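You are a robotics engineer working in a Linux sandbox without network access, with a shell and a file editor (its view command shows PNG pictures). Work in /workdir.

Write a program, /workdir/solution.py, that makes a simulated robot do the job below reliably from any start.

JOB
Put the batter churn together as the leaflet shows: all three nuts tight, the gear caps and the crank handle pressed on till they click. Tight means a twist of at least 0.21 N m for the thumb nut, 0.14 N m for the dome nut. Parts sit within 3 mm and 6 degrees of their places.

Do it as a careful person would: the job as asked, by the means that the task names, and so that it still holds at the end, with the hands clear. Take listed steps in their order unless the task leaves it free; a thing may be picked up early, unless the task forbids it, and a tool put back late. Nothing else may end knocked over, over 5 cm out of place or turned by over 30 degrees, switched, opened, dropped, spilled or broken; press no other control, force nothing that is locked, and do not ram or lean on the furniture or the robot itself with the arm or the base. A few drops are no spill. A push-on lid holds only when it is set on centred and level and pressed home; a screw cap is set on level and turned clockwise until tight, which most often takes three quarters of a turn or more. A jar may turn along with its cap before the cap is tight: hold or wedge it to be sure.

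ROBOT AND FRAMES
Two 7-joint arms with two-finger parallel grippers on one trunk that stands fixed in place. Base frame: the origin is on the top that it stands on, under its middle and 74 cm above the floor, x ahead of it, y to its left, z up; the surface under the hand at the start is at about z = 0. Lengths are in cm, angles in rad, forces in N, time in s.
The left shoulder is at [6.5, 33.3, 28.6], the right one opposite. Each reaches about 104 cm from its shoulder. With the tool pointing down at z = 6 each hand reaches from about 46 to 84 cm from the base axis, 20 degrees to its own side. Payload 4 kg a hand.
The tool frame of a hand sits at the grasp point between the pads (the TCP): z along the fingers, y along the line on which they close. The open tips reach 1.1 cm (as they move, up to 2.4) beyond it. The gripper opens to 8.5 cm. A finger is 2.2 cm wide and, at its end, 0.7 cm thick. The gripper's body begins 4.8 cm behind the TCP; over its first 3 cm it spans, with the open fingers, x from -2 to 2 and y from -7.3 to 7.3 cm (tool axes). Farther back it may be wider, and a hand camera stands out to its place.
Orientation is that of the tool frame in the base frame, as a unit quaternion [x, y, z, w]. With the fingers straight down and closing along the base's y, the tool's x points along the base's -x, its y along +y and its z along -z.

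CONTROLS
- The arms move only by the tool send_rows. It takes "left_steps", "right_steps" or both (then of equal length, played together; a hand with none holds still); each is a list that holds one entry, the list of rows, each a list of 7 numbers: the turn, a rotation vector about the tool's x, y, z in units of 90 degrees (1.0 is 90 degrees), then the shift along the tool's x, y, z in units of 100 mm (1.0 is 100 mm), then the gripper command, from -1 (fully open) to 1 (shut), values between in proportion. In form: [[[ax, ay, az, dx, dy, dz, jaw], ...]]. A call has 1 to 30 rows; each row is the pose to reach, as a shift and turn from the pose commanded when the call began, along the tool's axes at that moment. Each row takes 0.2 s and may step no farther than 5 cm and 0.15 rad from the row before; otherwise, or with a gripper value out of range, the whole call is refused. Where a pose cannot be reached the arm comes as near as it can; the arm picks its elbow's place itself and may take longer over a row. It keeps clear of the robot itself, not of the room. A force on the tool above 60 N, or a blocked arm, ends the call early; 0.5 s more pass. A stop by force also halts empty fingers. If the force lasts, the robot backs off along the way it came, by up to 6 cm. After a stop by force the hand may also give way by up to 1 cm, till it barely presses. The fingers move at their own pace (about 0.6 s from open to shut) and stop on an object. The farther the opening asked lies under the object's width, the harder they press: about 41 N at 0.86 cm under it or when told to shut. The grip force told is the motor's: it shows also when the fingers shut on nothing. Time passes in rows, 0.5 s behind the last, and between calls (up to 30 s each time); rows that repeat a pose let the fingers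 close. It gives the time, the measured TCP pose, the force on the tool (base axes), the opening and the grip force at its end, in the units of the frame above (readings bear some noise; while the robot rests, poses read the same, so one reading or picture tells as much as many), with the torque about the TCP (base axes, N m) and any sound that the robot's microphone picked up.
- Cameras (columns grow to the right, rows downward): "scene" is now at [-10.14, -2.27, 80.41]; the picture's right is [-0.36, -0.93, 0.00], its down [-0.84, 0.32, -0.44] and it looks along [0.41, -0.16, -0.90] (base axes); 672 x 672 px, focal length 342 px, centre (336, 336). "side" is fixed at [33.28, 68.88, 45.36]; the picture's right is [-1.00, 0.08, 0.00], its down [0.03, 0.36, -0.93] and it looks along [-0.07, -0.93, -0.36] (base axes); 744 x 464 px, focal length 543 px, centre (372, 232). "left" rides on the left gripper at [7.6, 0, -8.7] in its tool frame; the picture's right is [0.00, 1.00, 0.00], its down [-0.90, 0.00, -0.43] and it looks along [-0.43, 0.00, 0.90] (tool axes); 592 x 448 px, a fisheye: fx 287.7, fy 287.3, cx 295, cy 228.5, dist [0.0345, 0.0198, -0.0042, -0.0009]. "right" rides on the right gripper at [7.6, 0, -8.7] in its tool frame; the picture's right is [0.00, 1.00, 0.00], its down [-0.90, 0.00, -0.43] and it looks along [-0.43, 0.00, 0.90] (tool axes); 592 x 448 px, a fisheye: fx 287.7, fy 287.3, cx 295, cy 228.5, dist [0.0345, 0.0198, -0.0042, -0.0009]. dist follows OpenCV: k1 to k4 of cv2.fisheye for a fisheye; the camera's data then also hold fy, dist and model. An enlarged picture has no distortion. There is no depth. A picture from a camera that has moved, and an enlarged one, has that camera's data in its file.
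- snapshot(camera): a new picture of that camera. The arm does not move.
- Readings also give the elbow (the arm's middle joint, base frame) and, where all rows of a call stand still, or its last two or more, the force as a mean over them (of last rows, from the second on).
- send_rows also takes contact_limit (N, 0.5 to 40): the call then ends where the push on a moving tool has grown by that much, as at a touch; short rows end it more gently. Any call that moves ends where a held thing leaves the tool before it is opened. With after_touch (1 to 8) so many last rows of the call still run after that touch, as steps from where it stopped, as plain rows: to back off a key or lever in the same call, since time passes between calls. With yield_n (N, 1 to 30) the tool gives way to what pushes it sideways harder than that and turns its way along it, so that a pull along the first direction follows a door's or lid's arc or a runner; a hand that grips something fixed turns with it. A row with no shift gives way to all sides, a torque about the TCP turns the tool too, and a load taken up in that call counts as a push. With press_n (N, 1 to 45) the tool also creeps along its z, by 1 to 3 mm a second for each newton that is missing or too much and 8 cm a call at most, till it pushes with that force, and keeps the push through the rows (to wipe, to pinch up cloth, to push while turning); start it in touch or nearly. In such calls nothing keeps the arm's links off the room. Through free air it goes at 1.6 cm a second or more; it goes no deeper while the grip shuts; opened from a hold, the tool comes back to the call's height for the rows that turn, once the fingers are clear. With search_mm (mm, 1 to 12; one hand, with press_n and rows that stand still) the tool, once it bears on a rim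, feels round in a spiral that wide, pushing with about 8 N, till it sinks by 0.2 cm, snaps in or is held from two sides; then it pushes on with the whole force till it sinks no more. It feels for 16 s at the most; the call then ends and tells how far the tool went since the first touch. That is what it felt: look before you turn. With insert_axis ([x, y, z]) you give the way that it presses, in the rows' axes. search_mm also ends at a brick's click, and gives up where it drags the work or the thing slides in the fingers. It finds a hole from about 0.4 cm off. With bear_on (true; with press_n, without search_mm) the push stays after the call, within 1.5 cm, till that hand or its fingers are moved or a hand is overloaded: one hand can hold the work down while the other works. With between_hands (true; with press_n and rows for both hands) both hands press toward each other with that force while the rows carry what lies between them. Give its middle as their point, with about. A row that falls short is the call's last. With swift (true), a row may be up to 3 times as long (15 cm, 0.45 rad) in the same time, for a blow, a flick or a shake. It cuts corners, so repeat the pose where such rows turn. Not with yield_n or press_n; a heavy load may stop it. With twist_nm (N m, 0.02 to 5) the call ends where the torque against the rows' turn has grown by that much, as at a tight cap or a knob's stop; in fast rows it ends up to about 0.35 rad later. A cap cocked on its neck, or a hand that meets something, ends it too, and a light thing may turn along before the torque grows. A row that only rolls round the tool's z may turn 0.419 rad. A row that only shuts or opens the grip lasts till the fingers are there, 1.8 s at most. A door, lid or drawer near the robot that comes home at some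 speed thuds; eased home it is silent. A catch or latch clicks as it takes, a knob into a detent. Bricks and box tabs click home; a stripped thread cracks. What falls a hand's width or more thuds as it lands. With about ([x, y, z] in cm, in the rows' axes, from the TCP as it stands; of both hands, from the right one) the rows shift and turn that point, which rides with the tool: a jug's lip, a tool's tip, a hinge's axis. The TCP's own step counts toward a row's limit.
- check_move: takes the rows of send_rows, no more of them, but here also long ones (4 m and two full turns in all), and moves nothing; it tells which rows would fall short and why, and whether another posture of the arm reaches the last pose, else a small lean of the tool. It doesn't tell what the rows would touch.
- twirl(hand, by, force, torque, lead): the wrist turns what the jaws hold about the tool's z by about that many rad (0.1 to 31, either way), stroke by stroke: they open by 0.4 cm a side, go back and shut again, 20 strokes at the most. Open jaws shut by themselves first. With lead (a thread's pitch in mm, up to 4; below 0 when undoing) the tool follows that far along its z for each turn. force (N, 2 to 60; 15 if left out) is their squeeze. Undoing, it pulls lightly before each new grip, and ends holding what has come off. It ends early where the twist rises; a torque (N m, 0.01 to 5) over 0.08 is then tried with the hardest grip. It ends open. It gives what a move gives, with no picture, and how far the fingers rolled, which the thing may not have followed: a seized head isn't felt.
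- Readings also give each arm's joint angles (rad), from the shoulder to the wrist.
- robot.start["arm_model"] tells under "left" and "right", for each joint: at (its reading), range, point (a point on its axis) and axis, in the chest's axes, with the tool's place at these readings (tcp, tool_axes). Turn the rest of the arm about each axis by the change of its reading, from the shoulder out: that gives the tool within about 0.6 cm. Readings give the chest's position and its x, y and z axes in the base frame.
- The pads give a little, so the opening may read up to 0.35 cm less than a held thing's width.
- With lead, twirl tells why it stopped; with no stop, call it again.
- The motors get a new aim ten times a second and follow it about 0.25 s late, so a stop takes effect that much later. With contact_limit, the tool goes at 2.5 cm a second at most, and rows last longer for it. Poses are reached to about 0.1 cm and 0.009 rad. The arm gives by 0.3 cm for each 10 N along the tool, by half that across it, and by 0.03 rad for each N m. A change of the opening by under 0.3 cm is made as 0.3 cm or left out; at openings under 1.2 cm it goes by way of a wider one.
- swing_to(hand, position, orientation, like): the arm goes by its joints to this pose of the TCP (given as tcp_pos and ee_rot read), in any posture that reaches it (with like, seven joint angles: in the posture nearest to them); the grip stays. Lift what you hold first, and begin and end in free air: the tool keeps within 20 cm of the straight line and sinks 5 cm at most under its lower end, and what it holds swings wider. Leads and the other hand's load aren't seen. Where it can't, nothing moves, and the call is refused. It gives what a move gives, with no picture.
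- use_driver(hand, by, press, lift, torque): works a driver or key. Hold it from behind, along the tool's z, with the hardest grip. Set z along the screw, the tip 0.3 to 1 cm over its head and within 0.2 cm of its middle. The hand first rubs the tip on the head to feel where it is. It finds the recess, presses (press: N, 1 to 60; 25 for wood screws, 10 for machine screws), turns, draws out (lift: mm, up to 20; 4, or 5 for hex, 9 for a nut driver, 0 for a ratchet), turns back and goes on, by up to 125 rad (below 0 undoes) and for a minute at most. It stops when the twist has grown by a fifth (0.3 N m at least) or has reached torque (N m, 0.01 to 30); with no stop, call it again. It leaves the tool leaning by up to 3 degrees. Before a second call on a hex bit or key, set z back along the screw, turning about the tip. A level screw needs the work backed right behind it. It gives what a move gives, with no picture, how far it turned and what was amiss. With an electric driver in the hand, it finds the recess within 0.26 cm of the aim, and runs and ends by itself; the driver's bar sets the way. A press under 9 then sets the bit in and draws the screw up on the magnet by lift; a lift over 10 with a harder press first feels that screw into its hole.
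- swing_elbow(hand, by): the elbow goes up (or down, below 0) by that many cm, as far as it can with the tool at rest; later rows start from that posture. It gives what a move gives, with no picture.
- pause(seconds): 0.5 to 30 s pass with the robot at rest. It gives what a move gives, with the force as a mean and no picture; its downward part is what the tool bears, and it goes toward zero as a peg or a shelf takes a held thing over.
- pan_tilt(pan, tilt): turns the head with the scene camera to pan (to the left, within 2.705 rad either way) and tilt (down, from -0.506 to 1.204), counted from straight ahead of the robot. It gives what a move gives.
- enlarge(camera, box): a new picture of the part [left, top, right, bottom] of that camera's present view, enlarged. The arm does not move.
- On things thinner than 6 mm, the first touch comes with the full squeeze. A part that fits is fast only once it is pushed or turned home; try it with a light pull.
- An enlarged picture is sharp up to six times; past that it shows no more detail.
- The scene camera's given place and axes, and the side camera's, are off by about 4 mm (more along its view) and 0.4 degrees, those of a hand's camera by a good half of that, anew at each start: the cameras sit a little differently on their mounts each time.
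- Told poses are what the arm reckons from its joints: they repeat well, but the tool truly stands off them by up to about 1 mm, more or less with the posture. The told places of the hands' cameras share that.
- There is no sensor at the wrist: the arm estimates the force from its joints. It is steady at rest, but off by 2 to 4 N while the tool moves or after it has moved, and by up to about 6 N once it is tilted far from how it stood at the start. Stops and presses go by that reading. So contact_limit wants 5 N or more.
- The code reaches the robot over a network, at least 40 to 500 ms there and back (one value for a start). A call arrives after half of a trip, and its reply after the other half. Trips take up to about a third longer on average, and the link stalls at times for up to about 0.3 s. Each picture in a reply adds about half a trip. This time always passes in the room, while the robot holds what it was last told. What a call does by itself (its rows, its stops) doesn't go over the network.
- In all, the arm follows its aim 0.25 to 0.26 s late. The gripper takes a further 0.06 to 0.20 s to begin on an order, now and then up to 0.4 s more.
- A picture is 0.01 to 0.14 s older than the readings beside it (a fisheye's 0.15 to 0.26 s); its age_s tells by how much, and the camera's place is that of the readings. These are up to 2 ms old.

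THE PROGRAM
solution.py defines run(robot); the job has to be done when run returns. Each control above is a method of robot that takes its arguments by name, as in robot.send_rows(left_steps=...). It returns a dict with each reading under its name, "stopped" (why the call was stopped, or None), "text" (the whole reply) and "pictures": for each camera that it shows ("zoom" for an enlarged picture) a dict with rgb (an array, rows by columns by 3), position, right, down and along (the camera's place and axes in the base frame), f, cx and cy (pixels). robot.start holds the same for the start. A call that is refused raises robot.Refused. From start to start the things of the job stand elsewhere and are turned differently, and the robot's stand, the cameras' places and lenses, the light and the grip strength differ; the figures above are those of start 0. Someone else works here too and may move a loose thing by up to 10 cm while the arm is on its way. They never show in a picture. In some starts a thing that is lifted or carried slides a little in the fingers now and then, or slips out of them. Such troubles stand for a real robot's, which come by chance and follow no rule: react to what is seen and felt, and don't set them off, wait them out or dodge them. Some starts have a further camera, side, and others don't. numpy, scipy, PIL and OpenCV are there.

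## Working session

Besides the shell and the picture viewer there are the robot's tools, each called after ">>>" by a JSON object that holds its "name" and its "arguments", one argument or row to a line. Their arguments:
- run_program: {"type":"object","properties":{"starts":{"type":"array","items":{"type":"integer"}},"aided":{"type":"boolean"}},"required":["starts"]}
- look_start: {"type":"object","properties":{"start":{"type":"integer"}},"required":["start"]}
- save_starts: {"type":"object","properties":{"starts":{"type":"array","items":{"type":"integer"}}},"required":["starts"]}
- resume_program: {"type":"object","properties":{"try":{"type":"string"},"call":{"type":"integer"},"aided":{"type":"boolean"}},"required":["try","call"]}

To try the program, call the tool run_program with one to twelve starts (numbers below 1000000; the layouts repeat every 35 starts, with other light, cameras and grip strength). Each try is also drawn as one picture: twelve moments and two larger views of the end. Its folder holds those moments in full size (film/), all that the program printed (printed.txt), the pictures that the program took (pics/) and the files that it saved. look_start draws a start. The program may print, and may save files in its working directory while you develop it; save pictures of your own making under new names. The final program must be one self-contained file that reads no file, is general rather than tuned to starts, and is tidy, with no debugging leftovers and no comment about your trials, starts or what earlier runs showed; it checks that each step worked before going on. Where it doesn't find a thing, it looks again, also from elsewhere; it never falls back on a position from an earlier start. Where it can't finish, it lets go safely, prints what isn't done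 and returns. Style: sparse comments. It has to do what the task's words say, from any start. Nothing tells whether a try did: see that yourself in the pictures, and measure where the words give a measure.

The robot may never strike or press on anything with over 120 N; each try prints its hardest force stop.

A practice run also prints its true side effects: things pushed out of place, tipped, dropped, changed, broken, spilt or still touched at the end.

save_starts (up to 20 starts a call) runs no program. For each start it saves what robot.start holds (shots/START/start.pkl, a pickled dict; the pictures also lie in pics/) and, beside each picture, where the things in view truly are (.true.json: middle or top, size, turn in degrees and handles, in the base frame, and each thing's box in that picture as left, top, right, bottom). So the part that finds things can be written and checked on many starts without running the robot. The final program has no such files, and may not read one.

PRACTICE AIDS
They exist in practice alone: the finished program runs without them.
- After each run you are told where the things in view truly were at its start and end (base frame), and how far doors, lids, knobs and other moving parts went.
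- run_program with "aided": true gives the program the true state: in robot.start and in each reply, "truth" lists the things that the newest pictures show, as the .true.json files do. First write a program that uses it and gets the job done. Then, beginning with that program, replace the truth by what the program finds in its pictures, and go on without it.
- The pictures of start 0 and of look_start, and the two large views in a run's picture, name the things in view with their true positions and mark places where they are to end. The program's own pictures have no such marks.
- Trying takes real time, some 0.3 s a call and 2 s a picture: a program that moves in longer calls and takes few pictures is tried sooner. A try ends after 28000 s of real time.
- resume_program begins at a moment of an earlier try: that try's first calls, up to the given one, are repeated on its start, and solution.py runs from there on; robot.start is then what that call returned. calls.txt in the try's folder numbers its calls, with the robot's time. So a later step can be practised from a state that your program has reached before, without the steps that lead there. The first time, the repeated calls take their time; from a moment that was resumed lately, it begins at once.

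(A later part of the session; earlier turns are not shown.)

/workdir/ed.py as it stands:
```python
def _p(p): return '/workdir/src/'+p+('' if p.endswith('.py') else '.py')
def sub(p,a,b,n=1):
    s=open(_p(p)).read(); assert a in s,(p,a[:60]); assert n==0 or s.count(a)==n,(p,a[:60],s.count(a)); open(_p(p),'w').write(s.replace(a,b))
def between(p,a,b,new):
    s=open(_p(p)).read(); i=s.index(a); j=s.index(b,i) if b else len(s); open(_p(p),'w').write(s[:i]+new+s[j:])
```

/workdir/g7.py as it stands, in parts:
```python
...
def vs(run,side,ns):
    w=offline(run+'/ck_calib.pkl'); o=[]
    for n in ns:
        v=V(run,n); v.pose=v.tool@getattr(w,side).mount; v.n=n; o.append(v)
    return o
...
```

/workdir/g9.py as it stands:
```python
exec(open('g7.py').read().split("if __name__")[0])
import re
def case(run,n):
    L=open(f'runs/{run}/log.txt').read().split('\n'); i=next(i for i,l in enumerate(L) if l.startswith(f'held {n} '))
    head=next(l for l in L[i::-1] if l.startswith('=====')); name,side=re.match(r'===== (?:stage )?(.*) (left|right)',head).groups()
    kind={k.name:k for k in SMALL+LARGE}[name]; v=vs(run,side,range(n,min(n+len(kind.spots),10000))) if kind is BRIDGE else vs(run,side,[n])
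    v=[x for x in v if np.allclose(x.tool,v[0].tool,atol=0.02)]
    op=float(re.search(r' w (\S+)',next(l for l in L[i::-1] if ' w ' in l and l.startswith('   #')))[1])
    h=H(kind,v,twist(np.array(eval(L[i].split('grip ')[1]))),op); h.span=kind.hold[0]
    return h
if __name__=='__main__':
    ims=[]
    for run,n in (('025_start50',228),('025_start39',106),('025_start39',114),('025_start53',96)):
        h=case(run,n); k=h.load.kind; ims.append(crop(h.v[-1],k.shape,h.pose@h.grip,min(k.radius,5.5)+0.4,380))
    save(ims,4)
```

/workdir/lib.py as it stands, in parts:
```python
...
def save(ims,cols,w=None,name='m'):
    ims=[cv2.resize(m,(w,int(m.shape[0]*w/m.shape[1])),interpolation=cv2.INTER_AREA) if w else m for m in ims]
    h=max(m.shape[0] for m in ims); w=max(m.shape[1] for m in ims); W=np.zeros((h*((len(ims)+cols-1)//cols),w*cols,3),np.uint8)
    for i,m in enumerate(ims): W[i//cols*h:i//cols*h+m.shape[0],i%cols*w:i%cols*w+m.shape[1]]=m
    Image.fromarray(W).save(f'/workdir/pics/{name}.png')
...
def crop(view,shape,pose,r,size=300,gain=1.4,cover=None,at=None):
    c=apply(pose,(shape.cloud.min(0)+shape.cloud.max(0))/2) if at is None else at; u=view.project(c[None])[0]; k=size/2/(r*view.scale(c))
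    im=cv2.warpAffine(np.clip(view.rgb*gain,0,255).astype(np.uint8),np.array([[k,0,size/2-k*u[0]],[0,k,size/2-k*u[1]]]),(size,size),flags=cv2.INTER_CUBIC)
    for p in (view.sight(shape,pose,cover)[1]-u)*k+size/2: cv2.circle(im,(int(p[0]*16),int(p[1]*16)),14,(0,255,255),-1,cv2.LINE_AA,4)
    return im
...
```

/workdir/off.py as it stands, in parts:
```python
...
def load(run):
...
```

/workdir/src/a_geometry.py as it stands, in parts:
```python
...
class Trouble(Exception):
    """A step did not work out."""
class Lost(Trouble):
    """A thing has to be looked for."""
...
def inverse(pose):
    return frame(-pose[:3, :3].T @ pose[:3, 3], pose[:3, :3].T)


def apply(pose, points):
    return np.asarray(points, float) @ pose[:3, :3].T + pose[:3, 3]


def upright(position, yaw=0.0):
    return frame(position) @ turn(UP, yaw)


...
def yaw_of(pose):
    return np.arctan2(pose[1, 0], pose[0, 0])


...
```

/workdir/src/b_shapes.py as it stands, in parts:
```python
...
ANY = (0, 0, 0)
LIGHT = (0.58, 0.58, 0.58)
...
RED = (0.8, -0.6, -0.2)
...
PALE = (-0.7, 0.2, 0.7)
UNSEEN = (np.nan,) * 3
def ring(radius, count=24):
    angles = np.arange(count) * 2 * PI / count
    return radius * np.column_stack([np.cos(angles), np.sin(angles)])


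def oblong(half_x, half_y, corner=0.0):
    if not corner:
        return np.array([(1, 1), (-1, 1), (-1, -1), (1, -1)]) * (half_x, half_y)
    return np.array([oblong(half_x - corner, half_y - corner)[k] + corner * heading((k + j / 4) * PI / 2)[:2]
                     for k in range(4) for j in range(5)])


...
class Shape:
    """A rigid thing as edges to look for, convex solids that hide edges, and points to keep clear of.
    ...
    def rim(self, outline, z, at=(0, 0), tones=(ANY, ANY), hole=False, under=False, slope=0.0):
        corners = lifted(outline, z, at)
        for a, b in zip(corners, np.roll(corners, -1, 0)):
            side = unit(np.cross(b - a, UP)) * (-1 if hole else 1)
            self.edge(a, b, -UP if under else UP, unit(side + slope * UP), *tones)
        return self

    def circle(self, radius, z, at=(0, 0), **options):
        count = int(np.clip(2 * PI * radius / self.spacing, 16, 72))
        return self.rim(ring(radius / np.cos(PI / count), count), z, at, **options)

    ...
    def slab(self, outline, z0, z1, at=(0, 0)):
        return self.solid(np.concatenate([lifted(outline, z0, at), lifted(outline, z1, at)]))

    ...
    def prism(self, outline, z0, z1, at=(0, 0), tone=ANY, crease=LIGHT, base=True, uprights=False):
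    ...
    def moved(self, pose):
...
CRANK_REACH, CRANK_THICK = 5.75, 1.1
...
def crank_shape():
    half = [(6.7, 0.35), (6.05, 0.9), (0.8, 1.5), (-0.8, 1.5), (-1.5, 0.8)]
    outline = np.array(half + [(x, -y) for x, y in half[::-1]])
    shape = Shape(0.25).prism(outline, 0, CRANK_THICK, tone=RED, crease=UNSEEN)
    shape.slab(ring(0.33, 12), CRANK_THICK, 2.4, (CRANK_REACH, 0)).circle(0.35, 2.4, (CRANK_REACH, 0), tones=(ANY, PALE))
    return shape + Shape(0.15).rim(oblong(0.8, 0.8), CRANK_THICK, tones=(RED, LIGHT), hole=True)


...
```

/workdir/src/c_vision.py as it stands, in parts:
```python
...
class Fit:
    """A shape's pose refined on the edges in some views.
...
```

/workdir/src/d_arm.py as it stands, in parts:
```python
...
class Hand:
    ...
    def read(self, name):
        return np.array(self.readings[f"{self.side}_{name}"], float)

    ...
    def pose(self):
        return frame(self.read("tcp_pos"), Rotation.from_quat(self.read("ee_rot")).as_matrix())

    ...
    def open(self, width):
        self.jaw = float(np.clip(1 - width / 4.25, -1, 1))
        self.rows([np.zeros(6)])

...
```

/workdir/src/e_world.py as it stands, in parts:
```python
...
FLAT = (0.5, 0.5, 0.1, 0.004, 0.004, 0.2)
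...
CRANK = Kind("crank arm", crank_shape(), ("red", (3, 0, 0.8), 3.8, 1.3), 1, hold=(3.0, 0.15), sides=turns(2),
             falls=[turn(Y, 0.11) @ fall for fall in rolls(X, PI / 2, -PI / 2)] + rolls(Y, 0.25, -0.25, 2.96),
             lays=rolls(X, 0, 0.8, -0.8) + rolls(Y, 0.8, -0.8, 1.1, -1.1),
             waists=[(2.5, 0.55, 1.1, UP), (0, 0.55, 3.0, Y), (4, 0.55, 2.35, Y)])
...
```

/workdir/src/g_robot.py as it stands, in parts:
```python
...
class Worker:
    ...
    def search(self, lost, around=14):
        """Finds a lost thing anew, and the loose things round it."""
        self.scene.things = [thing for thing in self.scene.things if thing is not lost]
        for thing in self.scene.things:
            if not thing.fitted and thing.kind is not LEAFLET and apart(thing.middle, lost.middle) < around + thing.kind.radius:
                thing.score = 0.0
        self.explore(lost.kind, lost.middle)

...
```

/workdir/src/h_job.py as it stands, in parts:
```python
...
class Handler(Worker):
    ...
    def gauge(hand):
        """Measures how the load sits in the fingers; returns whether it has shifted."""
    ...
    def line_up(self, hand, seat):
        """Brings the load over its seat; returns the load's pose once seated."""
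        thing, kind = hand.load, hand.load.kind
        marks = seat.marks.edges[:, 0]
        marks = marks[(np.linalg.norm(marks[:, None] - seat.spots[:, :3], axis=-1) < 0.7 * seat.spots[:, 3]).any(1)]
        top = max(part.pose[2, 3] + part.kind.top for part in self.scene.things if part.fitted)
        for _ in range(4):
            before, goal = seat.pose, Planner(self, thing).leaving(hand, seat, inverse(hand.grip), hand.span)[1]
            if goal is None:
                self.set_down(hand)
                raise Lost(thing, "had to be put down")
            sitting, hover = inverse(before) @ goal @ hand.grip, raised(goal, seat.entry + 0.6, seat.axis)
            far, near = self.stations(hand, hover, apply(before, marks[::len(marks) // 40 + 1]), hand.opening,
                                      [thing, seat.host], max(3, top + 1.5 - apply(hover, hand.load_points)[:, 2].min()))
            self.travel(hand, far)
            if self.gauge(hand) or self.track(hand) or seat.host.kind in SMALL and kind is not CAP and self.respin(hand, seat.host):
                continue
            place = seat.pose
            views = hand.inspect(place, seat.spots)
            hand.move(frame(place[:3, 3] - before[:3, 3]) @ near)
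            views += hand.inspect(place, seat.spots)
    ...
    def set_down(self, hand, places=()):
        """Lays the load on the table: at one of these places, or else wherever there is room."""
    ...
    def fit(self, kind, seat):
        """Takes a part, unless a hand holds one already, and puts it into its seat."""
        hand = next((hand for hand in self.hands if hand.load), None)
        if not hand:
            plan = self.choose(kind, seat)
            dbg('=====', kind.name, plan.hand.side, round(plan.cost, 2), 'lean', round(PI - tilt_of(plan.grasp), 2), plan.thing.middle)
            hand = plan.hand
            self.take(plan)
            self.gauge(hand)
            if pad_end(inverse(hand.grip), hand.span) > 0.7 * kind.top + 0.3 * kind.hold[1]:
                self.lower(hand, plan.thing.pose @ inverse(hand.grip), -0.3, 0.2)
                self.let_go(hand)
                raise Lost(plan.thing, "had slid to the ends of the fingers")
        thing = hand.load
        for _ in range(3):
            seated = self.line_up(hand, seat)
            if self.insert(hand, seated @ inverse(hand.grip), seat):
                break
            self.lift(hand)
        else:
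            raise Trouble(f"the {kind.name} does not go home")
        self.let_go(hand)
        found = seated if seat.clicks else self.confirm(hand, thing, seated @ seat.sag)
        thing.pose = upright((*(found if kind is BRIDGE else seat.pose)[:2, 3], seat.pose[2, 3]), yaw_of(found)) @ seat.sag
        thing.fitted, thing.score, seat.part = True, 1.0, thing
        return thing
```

```bash
cd /workdir; python - <<'E'
from ed import *
sub('h_job','''        else:
            raise Trouble(f"the {kind.name} does not go home")
''','''        else:
            self.set_down(hand)
            raise Lost(thing, "would not go home")
''')
E
for r in runs/029*; do echo $r; awk '/^===== crank arm/{f=1} /^===== dome/{f=0} f' $r/log.txt | grep -E "^(=====|held|seat|lowered|searched|confirm|TROUBLE|near|respin|LEFT)" | cut -c1-150; done; cat g7.py | head -30
```

```text
runs/029_start106
===== crank arm right 1.83 lean 0.2 [ 28.81 -29.06   1.52]
near 190 0.59 277 0.52 [ 29.1  -26.79   0.4 ] tilt 0.002
held 191 33/21 47/26 63/54 60/46 2 [-2.15 -0.23  2.59  0.03 -0.13 -0.1 ] grip [0.275, -0.004, 2.636, 0.003, -2.942, -0.002]
held 192 59/44 66/64 66/63 66/52 1 [-0.31  0.45  0.02 -0.03 -0.02  0.01] grip [0.049, -0.014, 2.867, -0.007, -2.955, -0.008]
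respin 194 0.76 181 [-0.14  0.08  0.41 -0.06 -0.04 -0.02]
seat 195 0.67 363 [-0.11  0.29  0.08 -0.   -0.    0.02]
lowered 0.83 [-0.19  0.29]
searched -0.33 [ 1.01 -4.11]
LEFT 661 crank arm [20.9, 12.7, 16.6] -93.0 6
confirm 197 0.5 0.68 122 [ 0.63  1.65  0.15  0.12  0.33 -0.  ] [21.07 15.4  15.6 ]
TROUBLE the crank arm does not sit in its place
===== crank arm right 1.19 lean 0.0 [20.87 12.48 16.22]
near 199 0.5 277 0.52 [20.98 15.45 15.65] tilt 0.122
held 200 41/29 53/39 62/52 62/45 2 [-1.51 -0.38  3.   -0.02 -0.03 -0.02] grip [-0.018, -0.0, 2.446, 0.001, 3.135, 0.0]
held 201 53/46 66/58 67/60 68/57 1 [-0.22 -0.04 -0.03 -0.04 -0.19  0.  ] grip [-0.176, -0.038, 2.695, 0.004, 3.132, -0.002]
respin 203 0.83 188 [ 1.18 -1.03  0.51 -0.01  0.05 -0.01]
seat 204 0.8 402 [ 1.57 -0.91  1.21 -0.01  0.    0.01]
lowered 0.72 [ 0.06 -0.02]
searched 0.38 [-1.64 -0.32]
searched -0.51 [-1.24 -1.22]
LEFT 692 crank arm [20.8, 12.8, 16.6] -92.0 6
confirm 206 0.62 0.38 121 [ 0.14 -1.01 -1.6   0.2   0.16 -0.  ] [20.87 15.44 15.54]
runs/029_start107
===== crank arm left 0.52 lean 0.0 [ 28.4  -21.98   1.52]
near 209 0.59 269 0.63 [ 28.53 -19.67   0.33] tilt 0.001
held 210 50/27 58/45 59/41 59/37 1 [ 0.32 -0.08 -0.02 -0.   -0.12  0.03] grip [0.004, -0.002, 2.478, -3.141, 0.0, -0.002]
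held 211 55/46 62/43 63/44 62/45 0 [-0.03  0.09 -0.    0.   -0.    0.05] grip [0.024, -0.0, 2.426, -3.141, -0.005, -0.021]
respin 213 0.77 209 [ 0.26  0.08  0.59  0.02 -0.07  0.03]
seat 214 0.58 359 [ 0.12  0.1   0.18 -0.01 -0.01 -0.02]
lowered 0.81 [ 0.24 -0.2 ]
searched -0.07 [-1.26 -1.3 ]
LEFT 700 crank arm [32.1, 15.0, 16.6] 12.0 6
confirm 216 0.63 0.64 126 [-1.13 -1.   -0.43  0.23  0.28 -0.  ] [29.48 14.44 15.56]
runs/029_start108
===== crank arm right 0.63 lean 0.0 [ 33.31 -63.67   1.55]
near 232 0.6 269 0.63 [ 32.54 -61.25   0.37] tilt 0.001
held 233 54/32 66/48 66/48 67/40 1 [ 0.01 -0.15 -0.    0.02 -0.19  0.04] grip [0.009, 0.003, 2.449, 3.14, -0.002, -0.006]
held 234 60/44 61/45 61/44 57/37 0 [ 0.03  0.06  0.    0.   -0.   -0.05] grip [0.002, -0.012, 2.418, -3.14, -0.005, -0.024]
respin 236 0.77 207 [ 0.21 -0.89  0.31 -0.04  0.01  0.02]
seat 237 0.56 380 [ 0.19 -0.9   0.02  0.   -0.01 -0.  ]
lowered 0.94 [0.24 0.53]
searched -0.02 [-1.46  0.03]
LEFT 676 crank arm [37.1, -16.5, 16.6] 57.0 6
confirm 239 0.62 0.62 124 [-0.74  0.88 -0.55 -0.15  0.11  0.  ] [ 35.58 -18.86  15.53]
runs/029_start112
===== crank arm right 0.95 lean 0.0 [ 33.72 -30.15   1.52]
near 203 0.58 258 0.61 [ 33.59 -27.78   0.39] tilt 0.002
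held 204 52/28 58/46 75/69 75/72 2 [-1.49 -0.32  2.56  0.01 -0.07  0.03] grip [0.023, -0.005, 2.45, 0.003, -3.138, -0.003]
held 205 74/72 78/75 76/70 77/75 0 [ 0.    0.19  0.   -0.   -0.   -0.  ] grip [-0.133, -0.029, 2.656, -0.008, 3.139, 0.006]
respin 207 0.77 215 [ 0.01  0.27  0.33 -0.02  0.02 -0.  ]
seat 208 0.72 395 [ 0.11  0.46  0.05 -0.01  0.01  0.  ]
lowered 0.85 [-0.09 -0.17]
searched -0.28 [-0.29 -0.87]
LEFT 656 crank arm [27.4, 4.7, 16.6] 175.0 6
confirm 210 0.46 0.32 104 [ 0.45  0.93 -1.07 -0.07 -0.03 -0.  ] [29.92  4.53 15.48]
runs/029_start120
===== crank arm right 1.62 lean 0.0 [ 32.69 -48.15   1.61]
near 233 0.58 266 0.67 [ 32.62 -45.01   0.38] tilt 0.002
held 234 58/43 65/45 66/45 66/51 1 [-0.14  0.25 -0.05  0.01 -0.15  0.03] grip [-0.006, -0.004, 2.471, -3.14, 0.001, -0.0]
held 235 65/49 66/48 65/50 63/44 0 [-0.02 -0.04 -0.   -0.   -0.   -0.11] grip [-0.035, 0.01, 2.445, -3.139, -0.004, -0.024]
respin 237 0.84 176 [-0.42 -1.11  0.51  0.05  0.04  0.  ]
seat 238 0.75 346 [-0.53 -0.99 -0.11  0.01  0.    0.  ]
lowered 0.93 [-0.12  0.07]
searched 0.06 [-1.82 -1.13]
LEFT 707 crank arm [35.2, -2.3, 16.6] 88.0 6
confirm 240 0.66 0.69 120 [-0.98  1.06 -0.23  0.02  0.22 -0.  ] [35.15 -5.05 15.55]
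runs/029_start30
===== crank arm right 2.15 lean 0.4 [ 27.62 -31.99   1.46]
near 239 0.55 256 0.56 [ 27.61 -29.91   0.32] tilt 0.001
held 240 41/16 46/34 63/53 63/52 2 [-1.68 -0.17  2.63  0.02 -0.15  0.03] grip [0.557, 0.001, 2.705, -0.006, -2.745, 0.0]
held 241 63/45 67/58 67/57 72/53 1 [-0.36  0.34  0.02 -0.05  0.01 -0.  ] grip [0.38, 0.006, 2.953, -0.002, -2.758, 0.0]
respin 243 0.79 212 [ 0.65 -0.31  0.37 -0.03 -0.03 -0.01]
seat 244 0.58 368 [ 0.49 -0.25  0.05 -0.01 -0.01 -0.  ]
lowered 0.89 [ 0.21 -0.33]
searched 0.7 [ 1.01 -2.33]
searched -0.23 [ 0.81 -4.93]
LEFT 688 crank arm [25.6, 7.1, 16.6] -75.0 6
confirm 246 0.51 0.57 120 [ 0.87 -0.07  0.02  0.18  0.34 -0.  ] [24.9   9.62 15.58]
runs/029_start31
===== crank arm left 1.91 lean 0.3 [ 23.93 -29.35   1.54]
near 196 0.7 286 0.68 [ 24.2  -26.89   0.29] tilt 0.001
held 197 63/46 62/43 66/47 66/45 0 [-0.07  0.18 -0.01  0.   -0.   -0.03] grip [-0.416, 0.006, 2.691, 3.105, -0.003, 0.466]
held 198 60/41 62/41 63/41 62/45 0 [-0.05 -0.02 -0.01 -0.   -0.   -0.03] grip [-0.413, 0.02, 2.672, 3.106, -0.008, 0.464]
respin 200 0.79 193 [-0.79  0.1   0.4  -0.03  0.03  0.01]
seat 201 0.72 366 [-0.88  0.05 -0.04  0.01  0.   -0.01]
lowered -0.07 [0.13 0.07]
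LEFT 642 crank arm [25.8, 10.8, 16.6] -88.0 6
confirm 203 0.64 0.67 124 [-0.1   0.08 -1.55 -0.    0.07  0.  ] [25.67 13.56 15.42]
runs/029_start32
===== crank arm right 1.77 lean 0.2 [ 28.82 -26.08   1.53]
near 218 0.53 256 0.53 [ 28.44 -23.66   0.41] tilt 0.0
held 219 47/19 50/22 57/45 55/28 2 [-1.36 -0.36  1.57  0.01  0.24 -0.03] grip [0.32, 0.005, 2.627, -0.0, -2.942, 0.003]
held 220 45/26 55/45 66/60 66/54 2 [-1.18  0.01  3.06 -0.03 -0.46 -0.08] grip [0.224, -0.002, 2.743, -0.002, -2.918, 0.0]
respin 222 0.79 214 [ 1.05 -0.71  0.43  0.01 -0.02 -0.02]
seat 223 0.56 377 [ 0.65 -0.55  0.2  -0.01 -0.    0.01]
lowered 0.8 [0.07 0.24]
searched -0.34 [ 0.57 -3.76]
LEFT 809 crank arm [27.9, 13.5, 16.7] -97.0 0
confirm 225 0.41 0.66 123 [ 0.23  0.54 -0.02 -0.03 -0.09 -0.  ] [28.22 16.13 15.6 ]
TROUBLE the crank arm does not sit in its place
===== crank arm right 0.81 lean 0.0 [27.88 13.22 16.39]
near 227 0.47 216 0.56 [28.22 16.1  15.48] tilt 0.035
held 228 69/50 66/51 76/62 74/64 0 [-0.   0.1  0.   0.  -0.   0. ] grip [0.008, -0.005, 2.443, -0.003, -3.14, -0.003]
held 229 57/53 63/53 78/73 73/68 2 [-1.69  0.47  3.02  0.02 -0.39 -0.02] grip [0.007, -0.005, 2.413, -0.003, -3.14, -0.003]
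respin 231 0.79 192 [ 0.17 -1.1   0.43 -0.02 -0.04  0.09]
seat 232 0.77 396 [ 0.1  -0.99  0.35  0.   -0.01  0.01]
lowered 0.8 [0.11 0.06]
searched -0.32 [-0.99 -1.34]
LEFT 839 crank arm [27.7, 13.5, 16.6] -97.0 6
confirm 234 0.49 0.68 119 [ 0.76 -0.47 -1.4  -0.    0.19  0.  ] [28.06 16.08 15.47]
runs/029_start33
===== crank arm right 0.46 lean 0.0 [ 21.8  -62.21   1.61]
near 252 0.56 269 0.59 [ 21.94 -59.3    0.37] tilt 0.002
held 253 59/51 59/48 64/44 62/44 0 [ 0.04  0.02  0.   -0.   -0.01 -0.  ] grip [0.029, 0.004, 2.431, 3.14, -0.003, 0.001]
held 254 54/45 57/49 64/46 64/45 0 [ 0.02  0.02  0.    0.   -0.01  0.01] grip [0.078, -0.016, 2.381, 3.14, -0.004, -0.002]
respin 256 0.79 210 [ 0.4  -1.23  0.39 -0.03 -0.03 -0.02]
seat 257 0.78 383 [ 0.42 -1.17  0.27 -0.02  0.    0.  ]
lowered 0.03 [ 0.19 -0.22]
LEFT 717 crank arm [32.3, -23.1, 16.6] -2.0 7
confirm 259 0.6 0.64 116 [-0.73 -0.53 -0.5   0.21  0.31 -0.  ] [ 29.56 -22.97  15.56]
runs/029_start34
exec(open('lib.py').read())
def dbg(*a): print(*a[:5])
class H:
    def __init__(s,kind,views,grip,opening): s.load=Thing(kind,np.eye(4)); s.v=views; s.pose=views[0].tool; s.grip=grip; s.opening=opening
    def inspect(s,*a): return s.v
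def vs(run,side,ns):
    w=offline(run+'/ck_calib.pkl'); o=[]
    for n in ns:
        v=V(run,n); v.pose=v.tool@getattr(w,side).mount; v.n=n; o.append(v)
    return o
if __name__=='__main__':
    ims=[]
    v=vs('023_start13','left',[68]); h=H(BOWL,v,inverse(shift(z=-4.52)@v[0].tool)@upright((42.33,44.78,0.05)),0.3); Handler.gauge(h); ims.append(draw(v[0],BOWL.shape,h.pose@h.grip))
    for n in (74,80):
        v=vs('023_start13','left',[n]); h=H(BOWL,v,h.grip,0.3); Handler.gauge(h); ims.append(draw(v[0],BOWL.shape,h.pose@h.grip))
    v=vs('023_start18','right',[91,92,93]); h=H(BRIDGE,v,inverse(shift(z=-4.54)@v[0].tool)@upright((14.23,4.95,2.84),1.1687),0.8); Handler.gauge(h)
    v=vs('023_start13','left',[81]); seated=upright((36.75,7.45,1.4))
    tries = [raised(seated, z) @ turn(heading(k * PI / 4), tilt) for z in np.arange(0, 2.5, 0.4) for k, tilt in [(0, 0), *itertools.product(range(8), (0.1, 0.25))]]
    f=locate(BOWL.shape,v,tries,lattice(0.6,0.2),0.2,LOOSE,None,6); print(f.score,f.pose[:3,3],tilt_of(f.pose)); ims.append(draw(v[0],BOWL.shape,f.pose))
    f=Fit(BOWL.shape,v,seated,(0.3,0.3,0.3,0.1,0.1,0.1),0.6); print(f.score,f.pose[:3,3],tilt_of(f.pose))
    save(ims,2,480)
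```

```bash
cd /workdir; cat > r1.py <<'E'
from g9 import *
ims=[]
for run,n in (('029_start112',204),('029_start106',200),('029_start33',253),('029_start108',233)):
    h=case(run,n); k=h.load.kind; v=h.v[-1]
    ims.append(crop(v,k.shape,h.pose@h.grip,2.6,500,at=apply(h.pose@h.grip,(0,0,0.6)),gain=1.6))
save(ims,2)
E
python r1.py
```

```text
(no output)
```

View /workdir/pics/m.png

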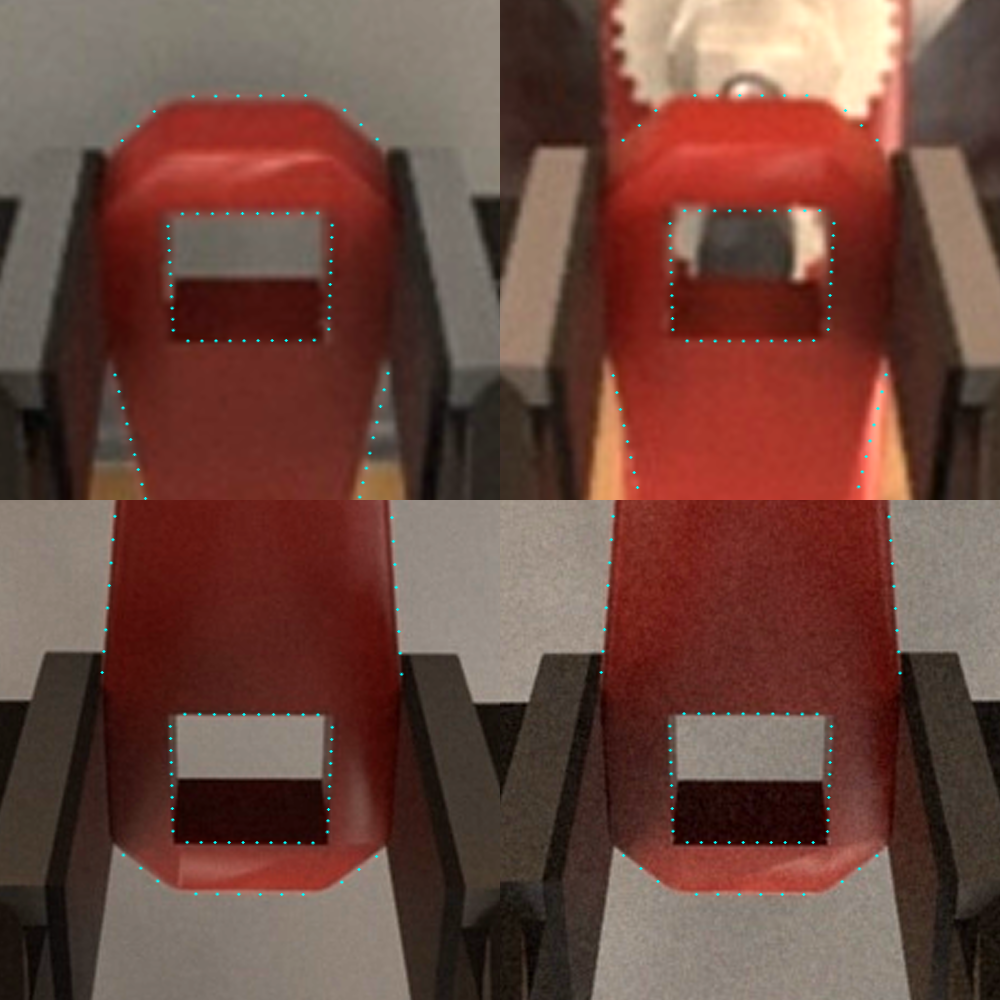

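```bash
cd /workdir; cat > r2.py <<'E'
from g9 import *
import sys,time
cases=[]
for run in sorted(glob.glob('runs/029*')+glob.glob('runs/027*')[:8]):
    run=run[5:]; L=open(f'runs/{run}/log.txt').read().split('\n')
    i=next((i for i,l in enumerate(L) if l.startswith('===== crank arm')),None)
    if i is None: continue
    j=next(j for j in range(i,len(L)) if L[j].startswith('held '))
    i=max(k for k in range(j) if L[k].startswith('===== '))
    far=[int(l.split()[3]) for l in L[i:j] if l.startswith('far crank')][-1]
    nl=[l for l in L[i:j] if l.startswith('near ')][-1]; near=int(nl.split()[1]); n=int(L[j].split()[1])
    h=case(run,n); side=L[i].split()[3]; v=vs(run,side,[far,near])
    pos=np.array(list(map(float,re.search(r'\[(.*)\]',nl)[1].split())))
    P=h.pose@h.grip; pose=upright(pos,yaw_of(P)); pose=Fit(CRANK.shape,v,pose,FLAT,0.3).pose
    # held view carried back to where the crank lay
    hv=h.v[-1]; M=pose@inverse(P); hv.pose=M@hv.pose; hv.screen=hv.screen.moved(M)
    cases.append((run,v,hv,pose,h.grip[0,0]))
def build(p):
    half=[(p['tx'],p['ty']),(p['x2'],p['y2']),(p['x3'],p['w']),(-p['x4'],p['w']),(-p['e'],p['y5'])]
    o=np.array(half+[(x,-y) for x,y in half[::-1]])
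    s=Shape(0.25).prism(o,p['z0'],p['z1'],tone=RED,crease=UNSEEN)
    s.slab(ring(0.33,12),1.1,p['pz'],(CRANK_REACH,0)).circle(p['pr'],p['pz'],(CRANK_REACH,0),tones=(ANY,PALE))
    return s+Shape(0.15).rim(oblong(p['h'],p['h']),p['hz'],tones=(RED,LIGHT),hole=True)
P0=dict(tx=6.7,ty=.35,x2=6.05,y2=.9,x3=.8,w=1.5,x4=.8,e=1.5,y5=.8,z0=0,z1=1.1,pz=2.4,pr=.35,h=.8,hz=1.1)
def merit(p):
    s=build(p); r=[]
    for run,v,hv,pose,_ in cases:
        f=Fit(s,v+[hv],pose,(0.2,0.2,0.03,0.002,0.002,0.02),0.15); r.append(f.score)
    return np.mean(r)
if __name__=='__main__':
    print(len(cases)); p=dict(P0); t=time.time(); best=merit(p); print(best,time.time()-t,flush=True)
    for step in (0.05,0.05,0.025):
        for k in p:
            for d in (step,-step):
                got=False
                while True:
                    q=dict(p); q[k]=round(p[k]+d,3); m=merit(q)
                    if m>best+0.0007: best,p,got=m,q,True
                    else: break
                if got: break
        print(round(best,3),p,flush=True)
E
timeout 570 python r2.py
```

```text
17
0.5515553325459822 2.337048292160034
0.624 {'tx': 6.7, 'ty': 0.45, 'x2': 5.95, 'y2': 0.9, 'x3': 0.55, 'w': 1.5, 'x4': 0.75, 'e': 1.45, 'y5': 0.8, 'z0': 0.05, 'z1': 1.05, 'pz': 2.4, 'pr': 0.35, 'h': 0.8, 'hz': 1.1}
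0.65 {'tx': 6.7, 'ty': 0.45, 'x2': 6.1, 'y2': 0.9, 'x3': 0.55, 'w': 1.5, 'x4': 0.8, 'e': 1.5, 'y5': 0.75, 'z0': 0.1, 'z1': 1.0, 'pz': 2.4, 'pr': 0.35, 'h': 0.8, 'hz': 1.1}
0.671 {'tx': 6.675, 'ty': 0.45, 'x2': 6.1, 'y2': 0.9, 'x3': 0.6, 'w': 1.5, 'x4': 0.825, 'e': 1.525, 'y5': 0.775, 'z0': 0.1, 'z1': 1.0, 'pz': 2.425, 'pr': 0.35, 'h': 0.8, 'hz': 1.1}
```

```bash
cd /workdir; cat > r3.py <<'E'
exec(open('r2.py').read().split("if __name__")[0])
p={'tx': 6.675, 'ty': 0.45, 'x2': 6.1, 'y2': 0.9, 'x3': 0.6, 'w': 1.5, 'x4': 0.825, 'e': 1.525, 'y5': 0.775, 'z0': 0.1, 'z1': 1.0, 'pz': 2.425, 'pr': 0.35, 'h': 0.8, 'hz': 1.1}
s=build(p); ims=[]
for run,v,hv,pose,_ in cases[8:14:2]:
    f=Fit(s,v+[hv],pose,(0.2,0.2,0.03,0.002,0.002,0.02),0.15); print(run,f.score)
    ims+= [crop(x,s,f.pose,4.6,520,gain=1.6) for x in (v[1],hv)]
save(ims,2)
E
python r3.py
```

```text
029_start106 0.6933597512027528
029_start108 0.6966417899703243
029_start120 0.698332777418984
```

View /workdir/pics/m.png

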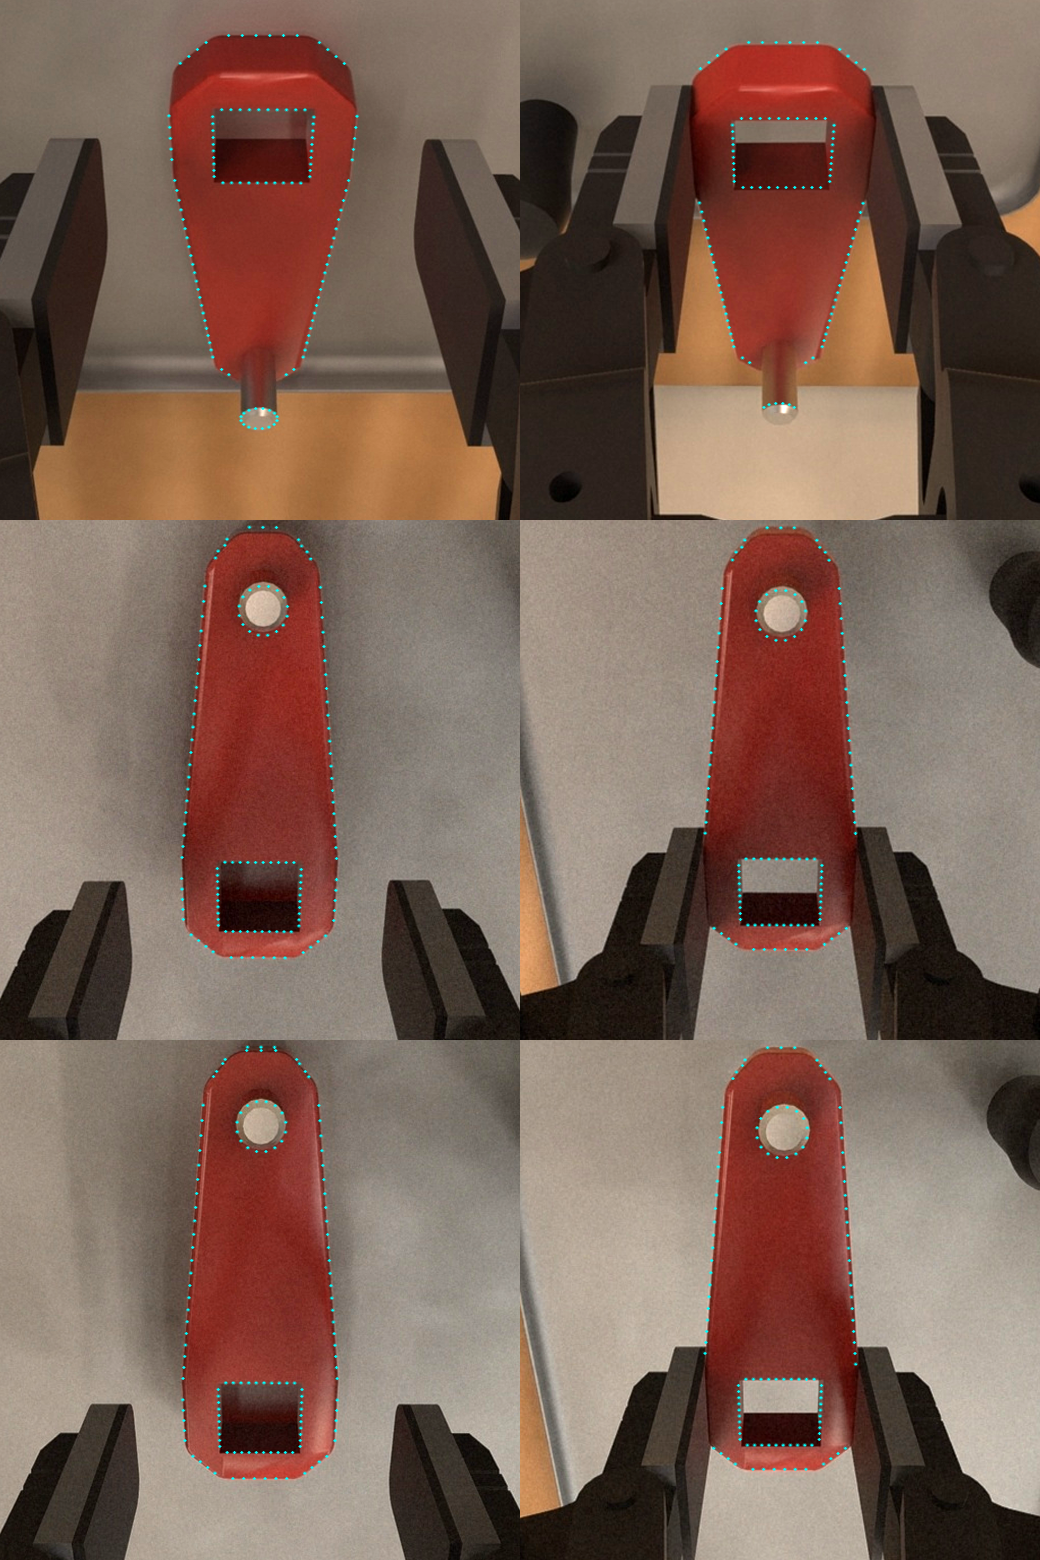

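```bash
cd /workdir; cat > r4.py <<'E'
exec(open('r2.py').read().split("if __name__")[0])
p={'tx': 6.675, 'ty': 0.45, 'x2': 6.1, 'y2': 0.9, 'x3': 0.7, 'w': 1.48, 'x4': 0.78, 'e': 1.48, 'y5': 0.78, 'z0': 0.1, 'z1': 1.0, 'pz': 2.425, 'pr': 0.35, 'h': 0.78, 'hz': 1.1}
best=merit(p); print(best)
for step in (0.04,0.02,0.02,0.01):
    for k in p:
        for d in (step,-step):
            got=False
            while True:
                q=dict(p); q[k]=round(p[k]+d,3); m=merit(q)
                if m>best+0.0007: best,p,got=m,q,True
                else: break
            if got: break
    print(round(best,3),p,flush=True)
E
timeout 570 python r4.py
```

```text
0.6217709802155378
0.649 {'tx': 6.675, 'ty': 0.45, 'x2': 6.14, 'y2': 0.9, 'x3': 0.74, 'w': 1.48, 'x4': 0.82, 'e': 1.52, 'y5': 0.78, 'z0': 0.1, 'z1': 1.0, 'pz': 2.425, 'pr': 0.35, 'h': 0.82, 'hz': 1.1}
0.675 {'tx': 6.655, 'ty': 0.43, 'x2': 6.14, 'y2': 0.9, 'x3': 0.74, 'w': 1.48, 'x4': 0.82, 'e': 1.52, 'y5': 0.78, 'z0': 0.1, 'z1': 1.02, 'pz': 2.425, 'pr': 0.35, 'h': 0.8, 'hz': 1.12}
0.676 {'tx': 6.655, 'ty': 0.41, 'x2': 6.14, 'y2': 0.9, 'x3': 0.74, 'w': 1.48, 'x4': 0.82, 'e': 1.52, 'y5': 0.78, 'z0': 0.1, 'z1': 1.02, 'pz': 2.425, 'pr': 0.35, 'h': 0.8, 'hz': 1.12}
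0.679 {'tx': 6.655, 'ty': 0.41, 'x2': 6.14, 'y2': 0.89, 'x3': 0.74, 'w': 1.49, 'x4': 0.81, 'e': 1.52, 'y5': 0.78, 'z0': 0.1, 'z1': 1.02, 'pz': 2.425, 'pr': 0.35, 'h': 0.8, 'hz': 1.12}
```

```bash
cd /workdir; python - <<'E'
from ed import *
between('b_shapes','def crank_shape','def dome_nut_shape','''def crank_shape():
    half = [(6.65, 0.41), (6.14, 0.89), (0.75, 1.5), (-0.8, 1.5), (-1.51, 0.79)]
    outline = np.array(half + [(x, -y) for x, y in half[::-1]])
    shape = Shape(0.25).prism(outline, 0.1, CRANK_THICK - 0.09, tone=RED, crease=UNSEEN).slab(ring(1.2, 8), 0, CRANK_THICK)
    shape.slab(ring(0.33, 12), 0, 2.42, (CRANK_REACH, 0)).circle(0.35, 2.42, (CRANK_REACH, 0), tones=(ANY, PALE))
    return shape + Shape(0.15).rim(oblong(0.8, 0.8), CRANK_THICK + 0.01, tones=(RED, LIGHT), hole=True)


''')
E
cat > r5.py <<'E'
from g9 import *
def dbg(*a): global last; last=a
for run in sorted(glob.glob('runs/029*')+glob.glob('runs/027*')):
    run=run[5:]; first=False
    for l in open(f'runs/{run}/log.txt'):
        if l.startswith('===== '): first='crank arm' in l and 'stage' not in l and ' at ' not in l
        if not (l.startswith('held') and first): continue
        first=False
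        n=int(l.split()[1]); h=case(run,n); Handler.gauge(h)
        print(run,n,l.split('grip')[0].split(' ',2)[2][:50],'|',*last[2:5],round(h.grip[0,0]))
E
python r5.py
```

```text
held 267 68/64 70/65 73/65 73/66 0 [-0.05  0.12 -0.   -0.    0.    0.03]Traceback (most recent call last):
  File "/workdir/r5.py", line 10, in <module>
    print(run,n,l.split('grip')[0].split(' ',2)[2][:50],'|',*last[2:5],round(h.grip[0,0]))
                                                             ^^^^
NameError: name 'last' is not defined. Did you mean: 'list'?
```

```bash
cd /workdir; sed -i 's/^def dbg.*/G2=dict(globals())\ndef dbg(*a): global last; last=a\nG2["dbg"]=dbg; exec(open("src\/h_job.py").read(),G2); Handler=G2["Handler"]/' r5.py; python r5.py
```

```text
027_start36 267 40/17 44/18 59/57 2 [-2.18  0.04  2.71 -0.03 -0.03 | 68/64 70/65 73/65 73/66 0 [-0.05  0.12 -0.   -0.    0.    0.03] -1
027_start37 272 40/15 65/57 69/51 1 [ 0.48  0.39  0.12 -0.03 -0.04 | 69/62 86/80 86/80 85/80 1 [ 0.33  0.34  0.05  0.01 -0.09 -0.05] 1
027_start41 263 63/52 65/52 66/48 0 [ 0.   -0.19 -0.   -0.   -0.   | 60/33 68/56 79/72 79/71 2 [ 0.13 -0.47 -0.88 -0.06 -0.06  0.08] 1
027_start45 283 56/40 56/48 61/44 1 [-0.21 -0.27 -0.02  0.03 -0.1  | 51/26 67/60 80/68 80/68 2 [ 0.34 -0.26 -1.09  0.01 -0.08  0.02] 1
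027_start45 290 51/24 61/51 64/51 1 [-0.7  -0.29 -0.07  0.03 -0.14 | 51/22 68/61 78/70 75/70 2 [-0.07 -0.37 -1.14  0.04 -0.06  0.05] 1
027_start48 255 50/25 56/38 79/73 2 [-2.   -0.21  3.05  0.02 -0.09 | 63/50 65/56 78/68 79/75 3 [-1.26 -0.54  1.96  0.43 -0.09 -0.1 ] -1
027_start48 264 43/32 56/46 68/61 2 [-1.92 -0.34  3.34  0.04  0.12 | 53/49 62/48 68/55 73/71 3 [-1.48 -0.39  2.39  0.65  0.2   0.05] -1
027_start53 318 39/22 56/39 74/65 2 [-1.49 -0.33  3.38  0.02 -0.08 | 51/41 68/60 77/65 77/67 1 [ 0.69 -0.2   0.06  0.02  0.1   0.09] -1
027_start53 327 53/37 59/37 63/39 0 [ 0.05 -0.46  0.01  0.   -0.   | 53/33 65/39 66/42 65/41 1 [ 0.16 -0.31 -0.04 -0.12 -0.11  0.05] -1
027_start73 252 41/20 60/45 63/42 1 [ 0.39 -0.03  0.06 -0.05 -0.14 | 64/50 78/73 80/70 79/70 1 [ 0.37 -0.11 -0.07 -0.03 -0.19 -0.06] 1
027_start73 265 36/6 39/20 44/26 1 [ 1.57 -0.39  0.1   0.04 -0.05  | 34/8 42/18 49/30 80/73 3 [ 0.56 -0.55  2.52 -1.76 -0.08 -0.14] 1
027_start74 269 41/15 50/44 58/51 1 [-0.43 -0.34  0.06 -0.02  0.3  | 64/55 65/55 66/53 68/53 0 [ 0.02 -0.03  0.01 -0.    0.   -0.02] -1
027_start74 278 45/30 62/49 64/49 1 [-0.05 -0.48  0.08 -0.04 -0.1  | 60/50 72/63 78/69 73/65 1 [ 0.05 -0.41 -0.12 -0.04 -0.03 -0.08] 1
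027_start79 266 55/29 62/44 63/46 1 [ 0.37 -0.05 -0.05 -0.02 -0.2  | 64/45 71/62 78/67 79/70 1 [ 0.39 -0.11 -0.16 -0.04 -0.22 -0.03] 1
027_start81 242 53/50 59/55 61/48 1 [ 0.21 -0.19  0.03 -0.01 -0.15 | 69/66 75/67 76/67 78/73 0 [0.11 0.02 0.01 0.   0.   0.01] 1
027_start84 289 58/38 62/48 75/70 2 [-1.64 -0.19  2.09  0.03 -0.08 | 71/63 75/67 76/66 79/75 1 [-0.21 -0.12  0.03  0.02 -0.01  0.02] -1
027_start89 219 56/42 60/48 64/46 1 [-0.    0.04 -0.05  0.01 -0.11 | 54/31 73/61 84/79 86/83 2 [ 0.29 -0.13 -1.02 -0.02 -0.06 -0.02] 1
029_start106 191 33/21 47/26 63/54 60/46 2 [-2.15 -0.23  2.59  0.03 | 58/34 78/72 79/73 78/74 1 [-0.49 -0.07  0.02  0.02 -0.03 -0.05] -1
029_start106 200 41/29 53/39 62/52 62/45 2 [-1.51 -0.38  3.   -0.02 | 56/44 62/46 64/49 65/48 1 [ 0.25 -0.5   0.03 -0.01  0.09 -0.03] -1
029_start107 210 50/27 58/45 59/41 59/37 1 [ 0.32 -0.08 -0.02 -0.   | 50/26 63/52 75/64 76/66 2 [ 0.63 -0.05 -1.17 -0.   -0.11  0.04] 1
029_start108 233 54/32 66/48 66/48 67/40 1 [ 0.01 -0.15 -0.    0.02 | 58/45 72/65 79/72 80/74 1 [ 0.01 -0.05 -0.13 -0.   -0.23  0.04] 1
029_start112 204 52/28 58/46 75/69 75/72 2 [-1.49 -0.32  2.56  0.01 | 68/57 70/61 76/67 78/73 0 [ 0.   -0.1   0.    0.    0.    0.03] -1
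029_start120 234 58/43 65/45 66/45 66/51 1 [-0.14  0.25 -0.05  0.01 | 58/33 76/68 83/76 82/75 1 [-0.23  0.17 -0.18 -0.03 -0.21  0.04] 1
029_start30 240 41/16 46/34 63/53 63/52 2 [-1.68 -0.17  2.63  0.02 | 71/54 77/69 78/69 77/70 1 [ 0.1  -0.18  0.02 -0.05 -0.1  -0.01] -1
029_start31 197 63/46 62/43 66/47 66/45 0 [-0.07  0.18 -0.01  0.   | 54/36 60/46 78/71 80/77 3 [ 0.67  0.18 -1.22  0.03 -0.1  -0.03] 1
029_start32 219 47/19 50/22 57/45 55/28 2 [-1.36 -0.36  1.57  0.01 | 72/67 73/68 77/74 77/74 0 [ 0.04 -0.12  0.01  0.    0.   -0.03] -1
029_start32 228 69/50 66/51 76/62 74/64 0 [-0.   0.1  0.   0.  -0. | 71/53 72/56 76/62 73/61 0 [-0.02 -0.05 -0.    0.   -0.    0.01] -1
029_start33 253 59/51 59/48 64/44 62/44 0 [ 0.04  0.02  0.   -0.   | 68/56 76/66 76/65 78/69 1 [ 0.13 -0.03 -0.1  -0.04 -0.13 -0.03] 1
```

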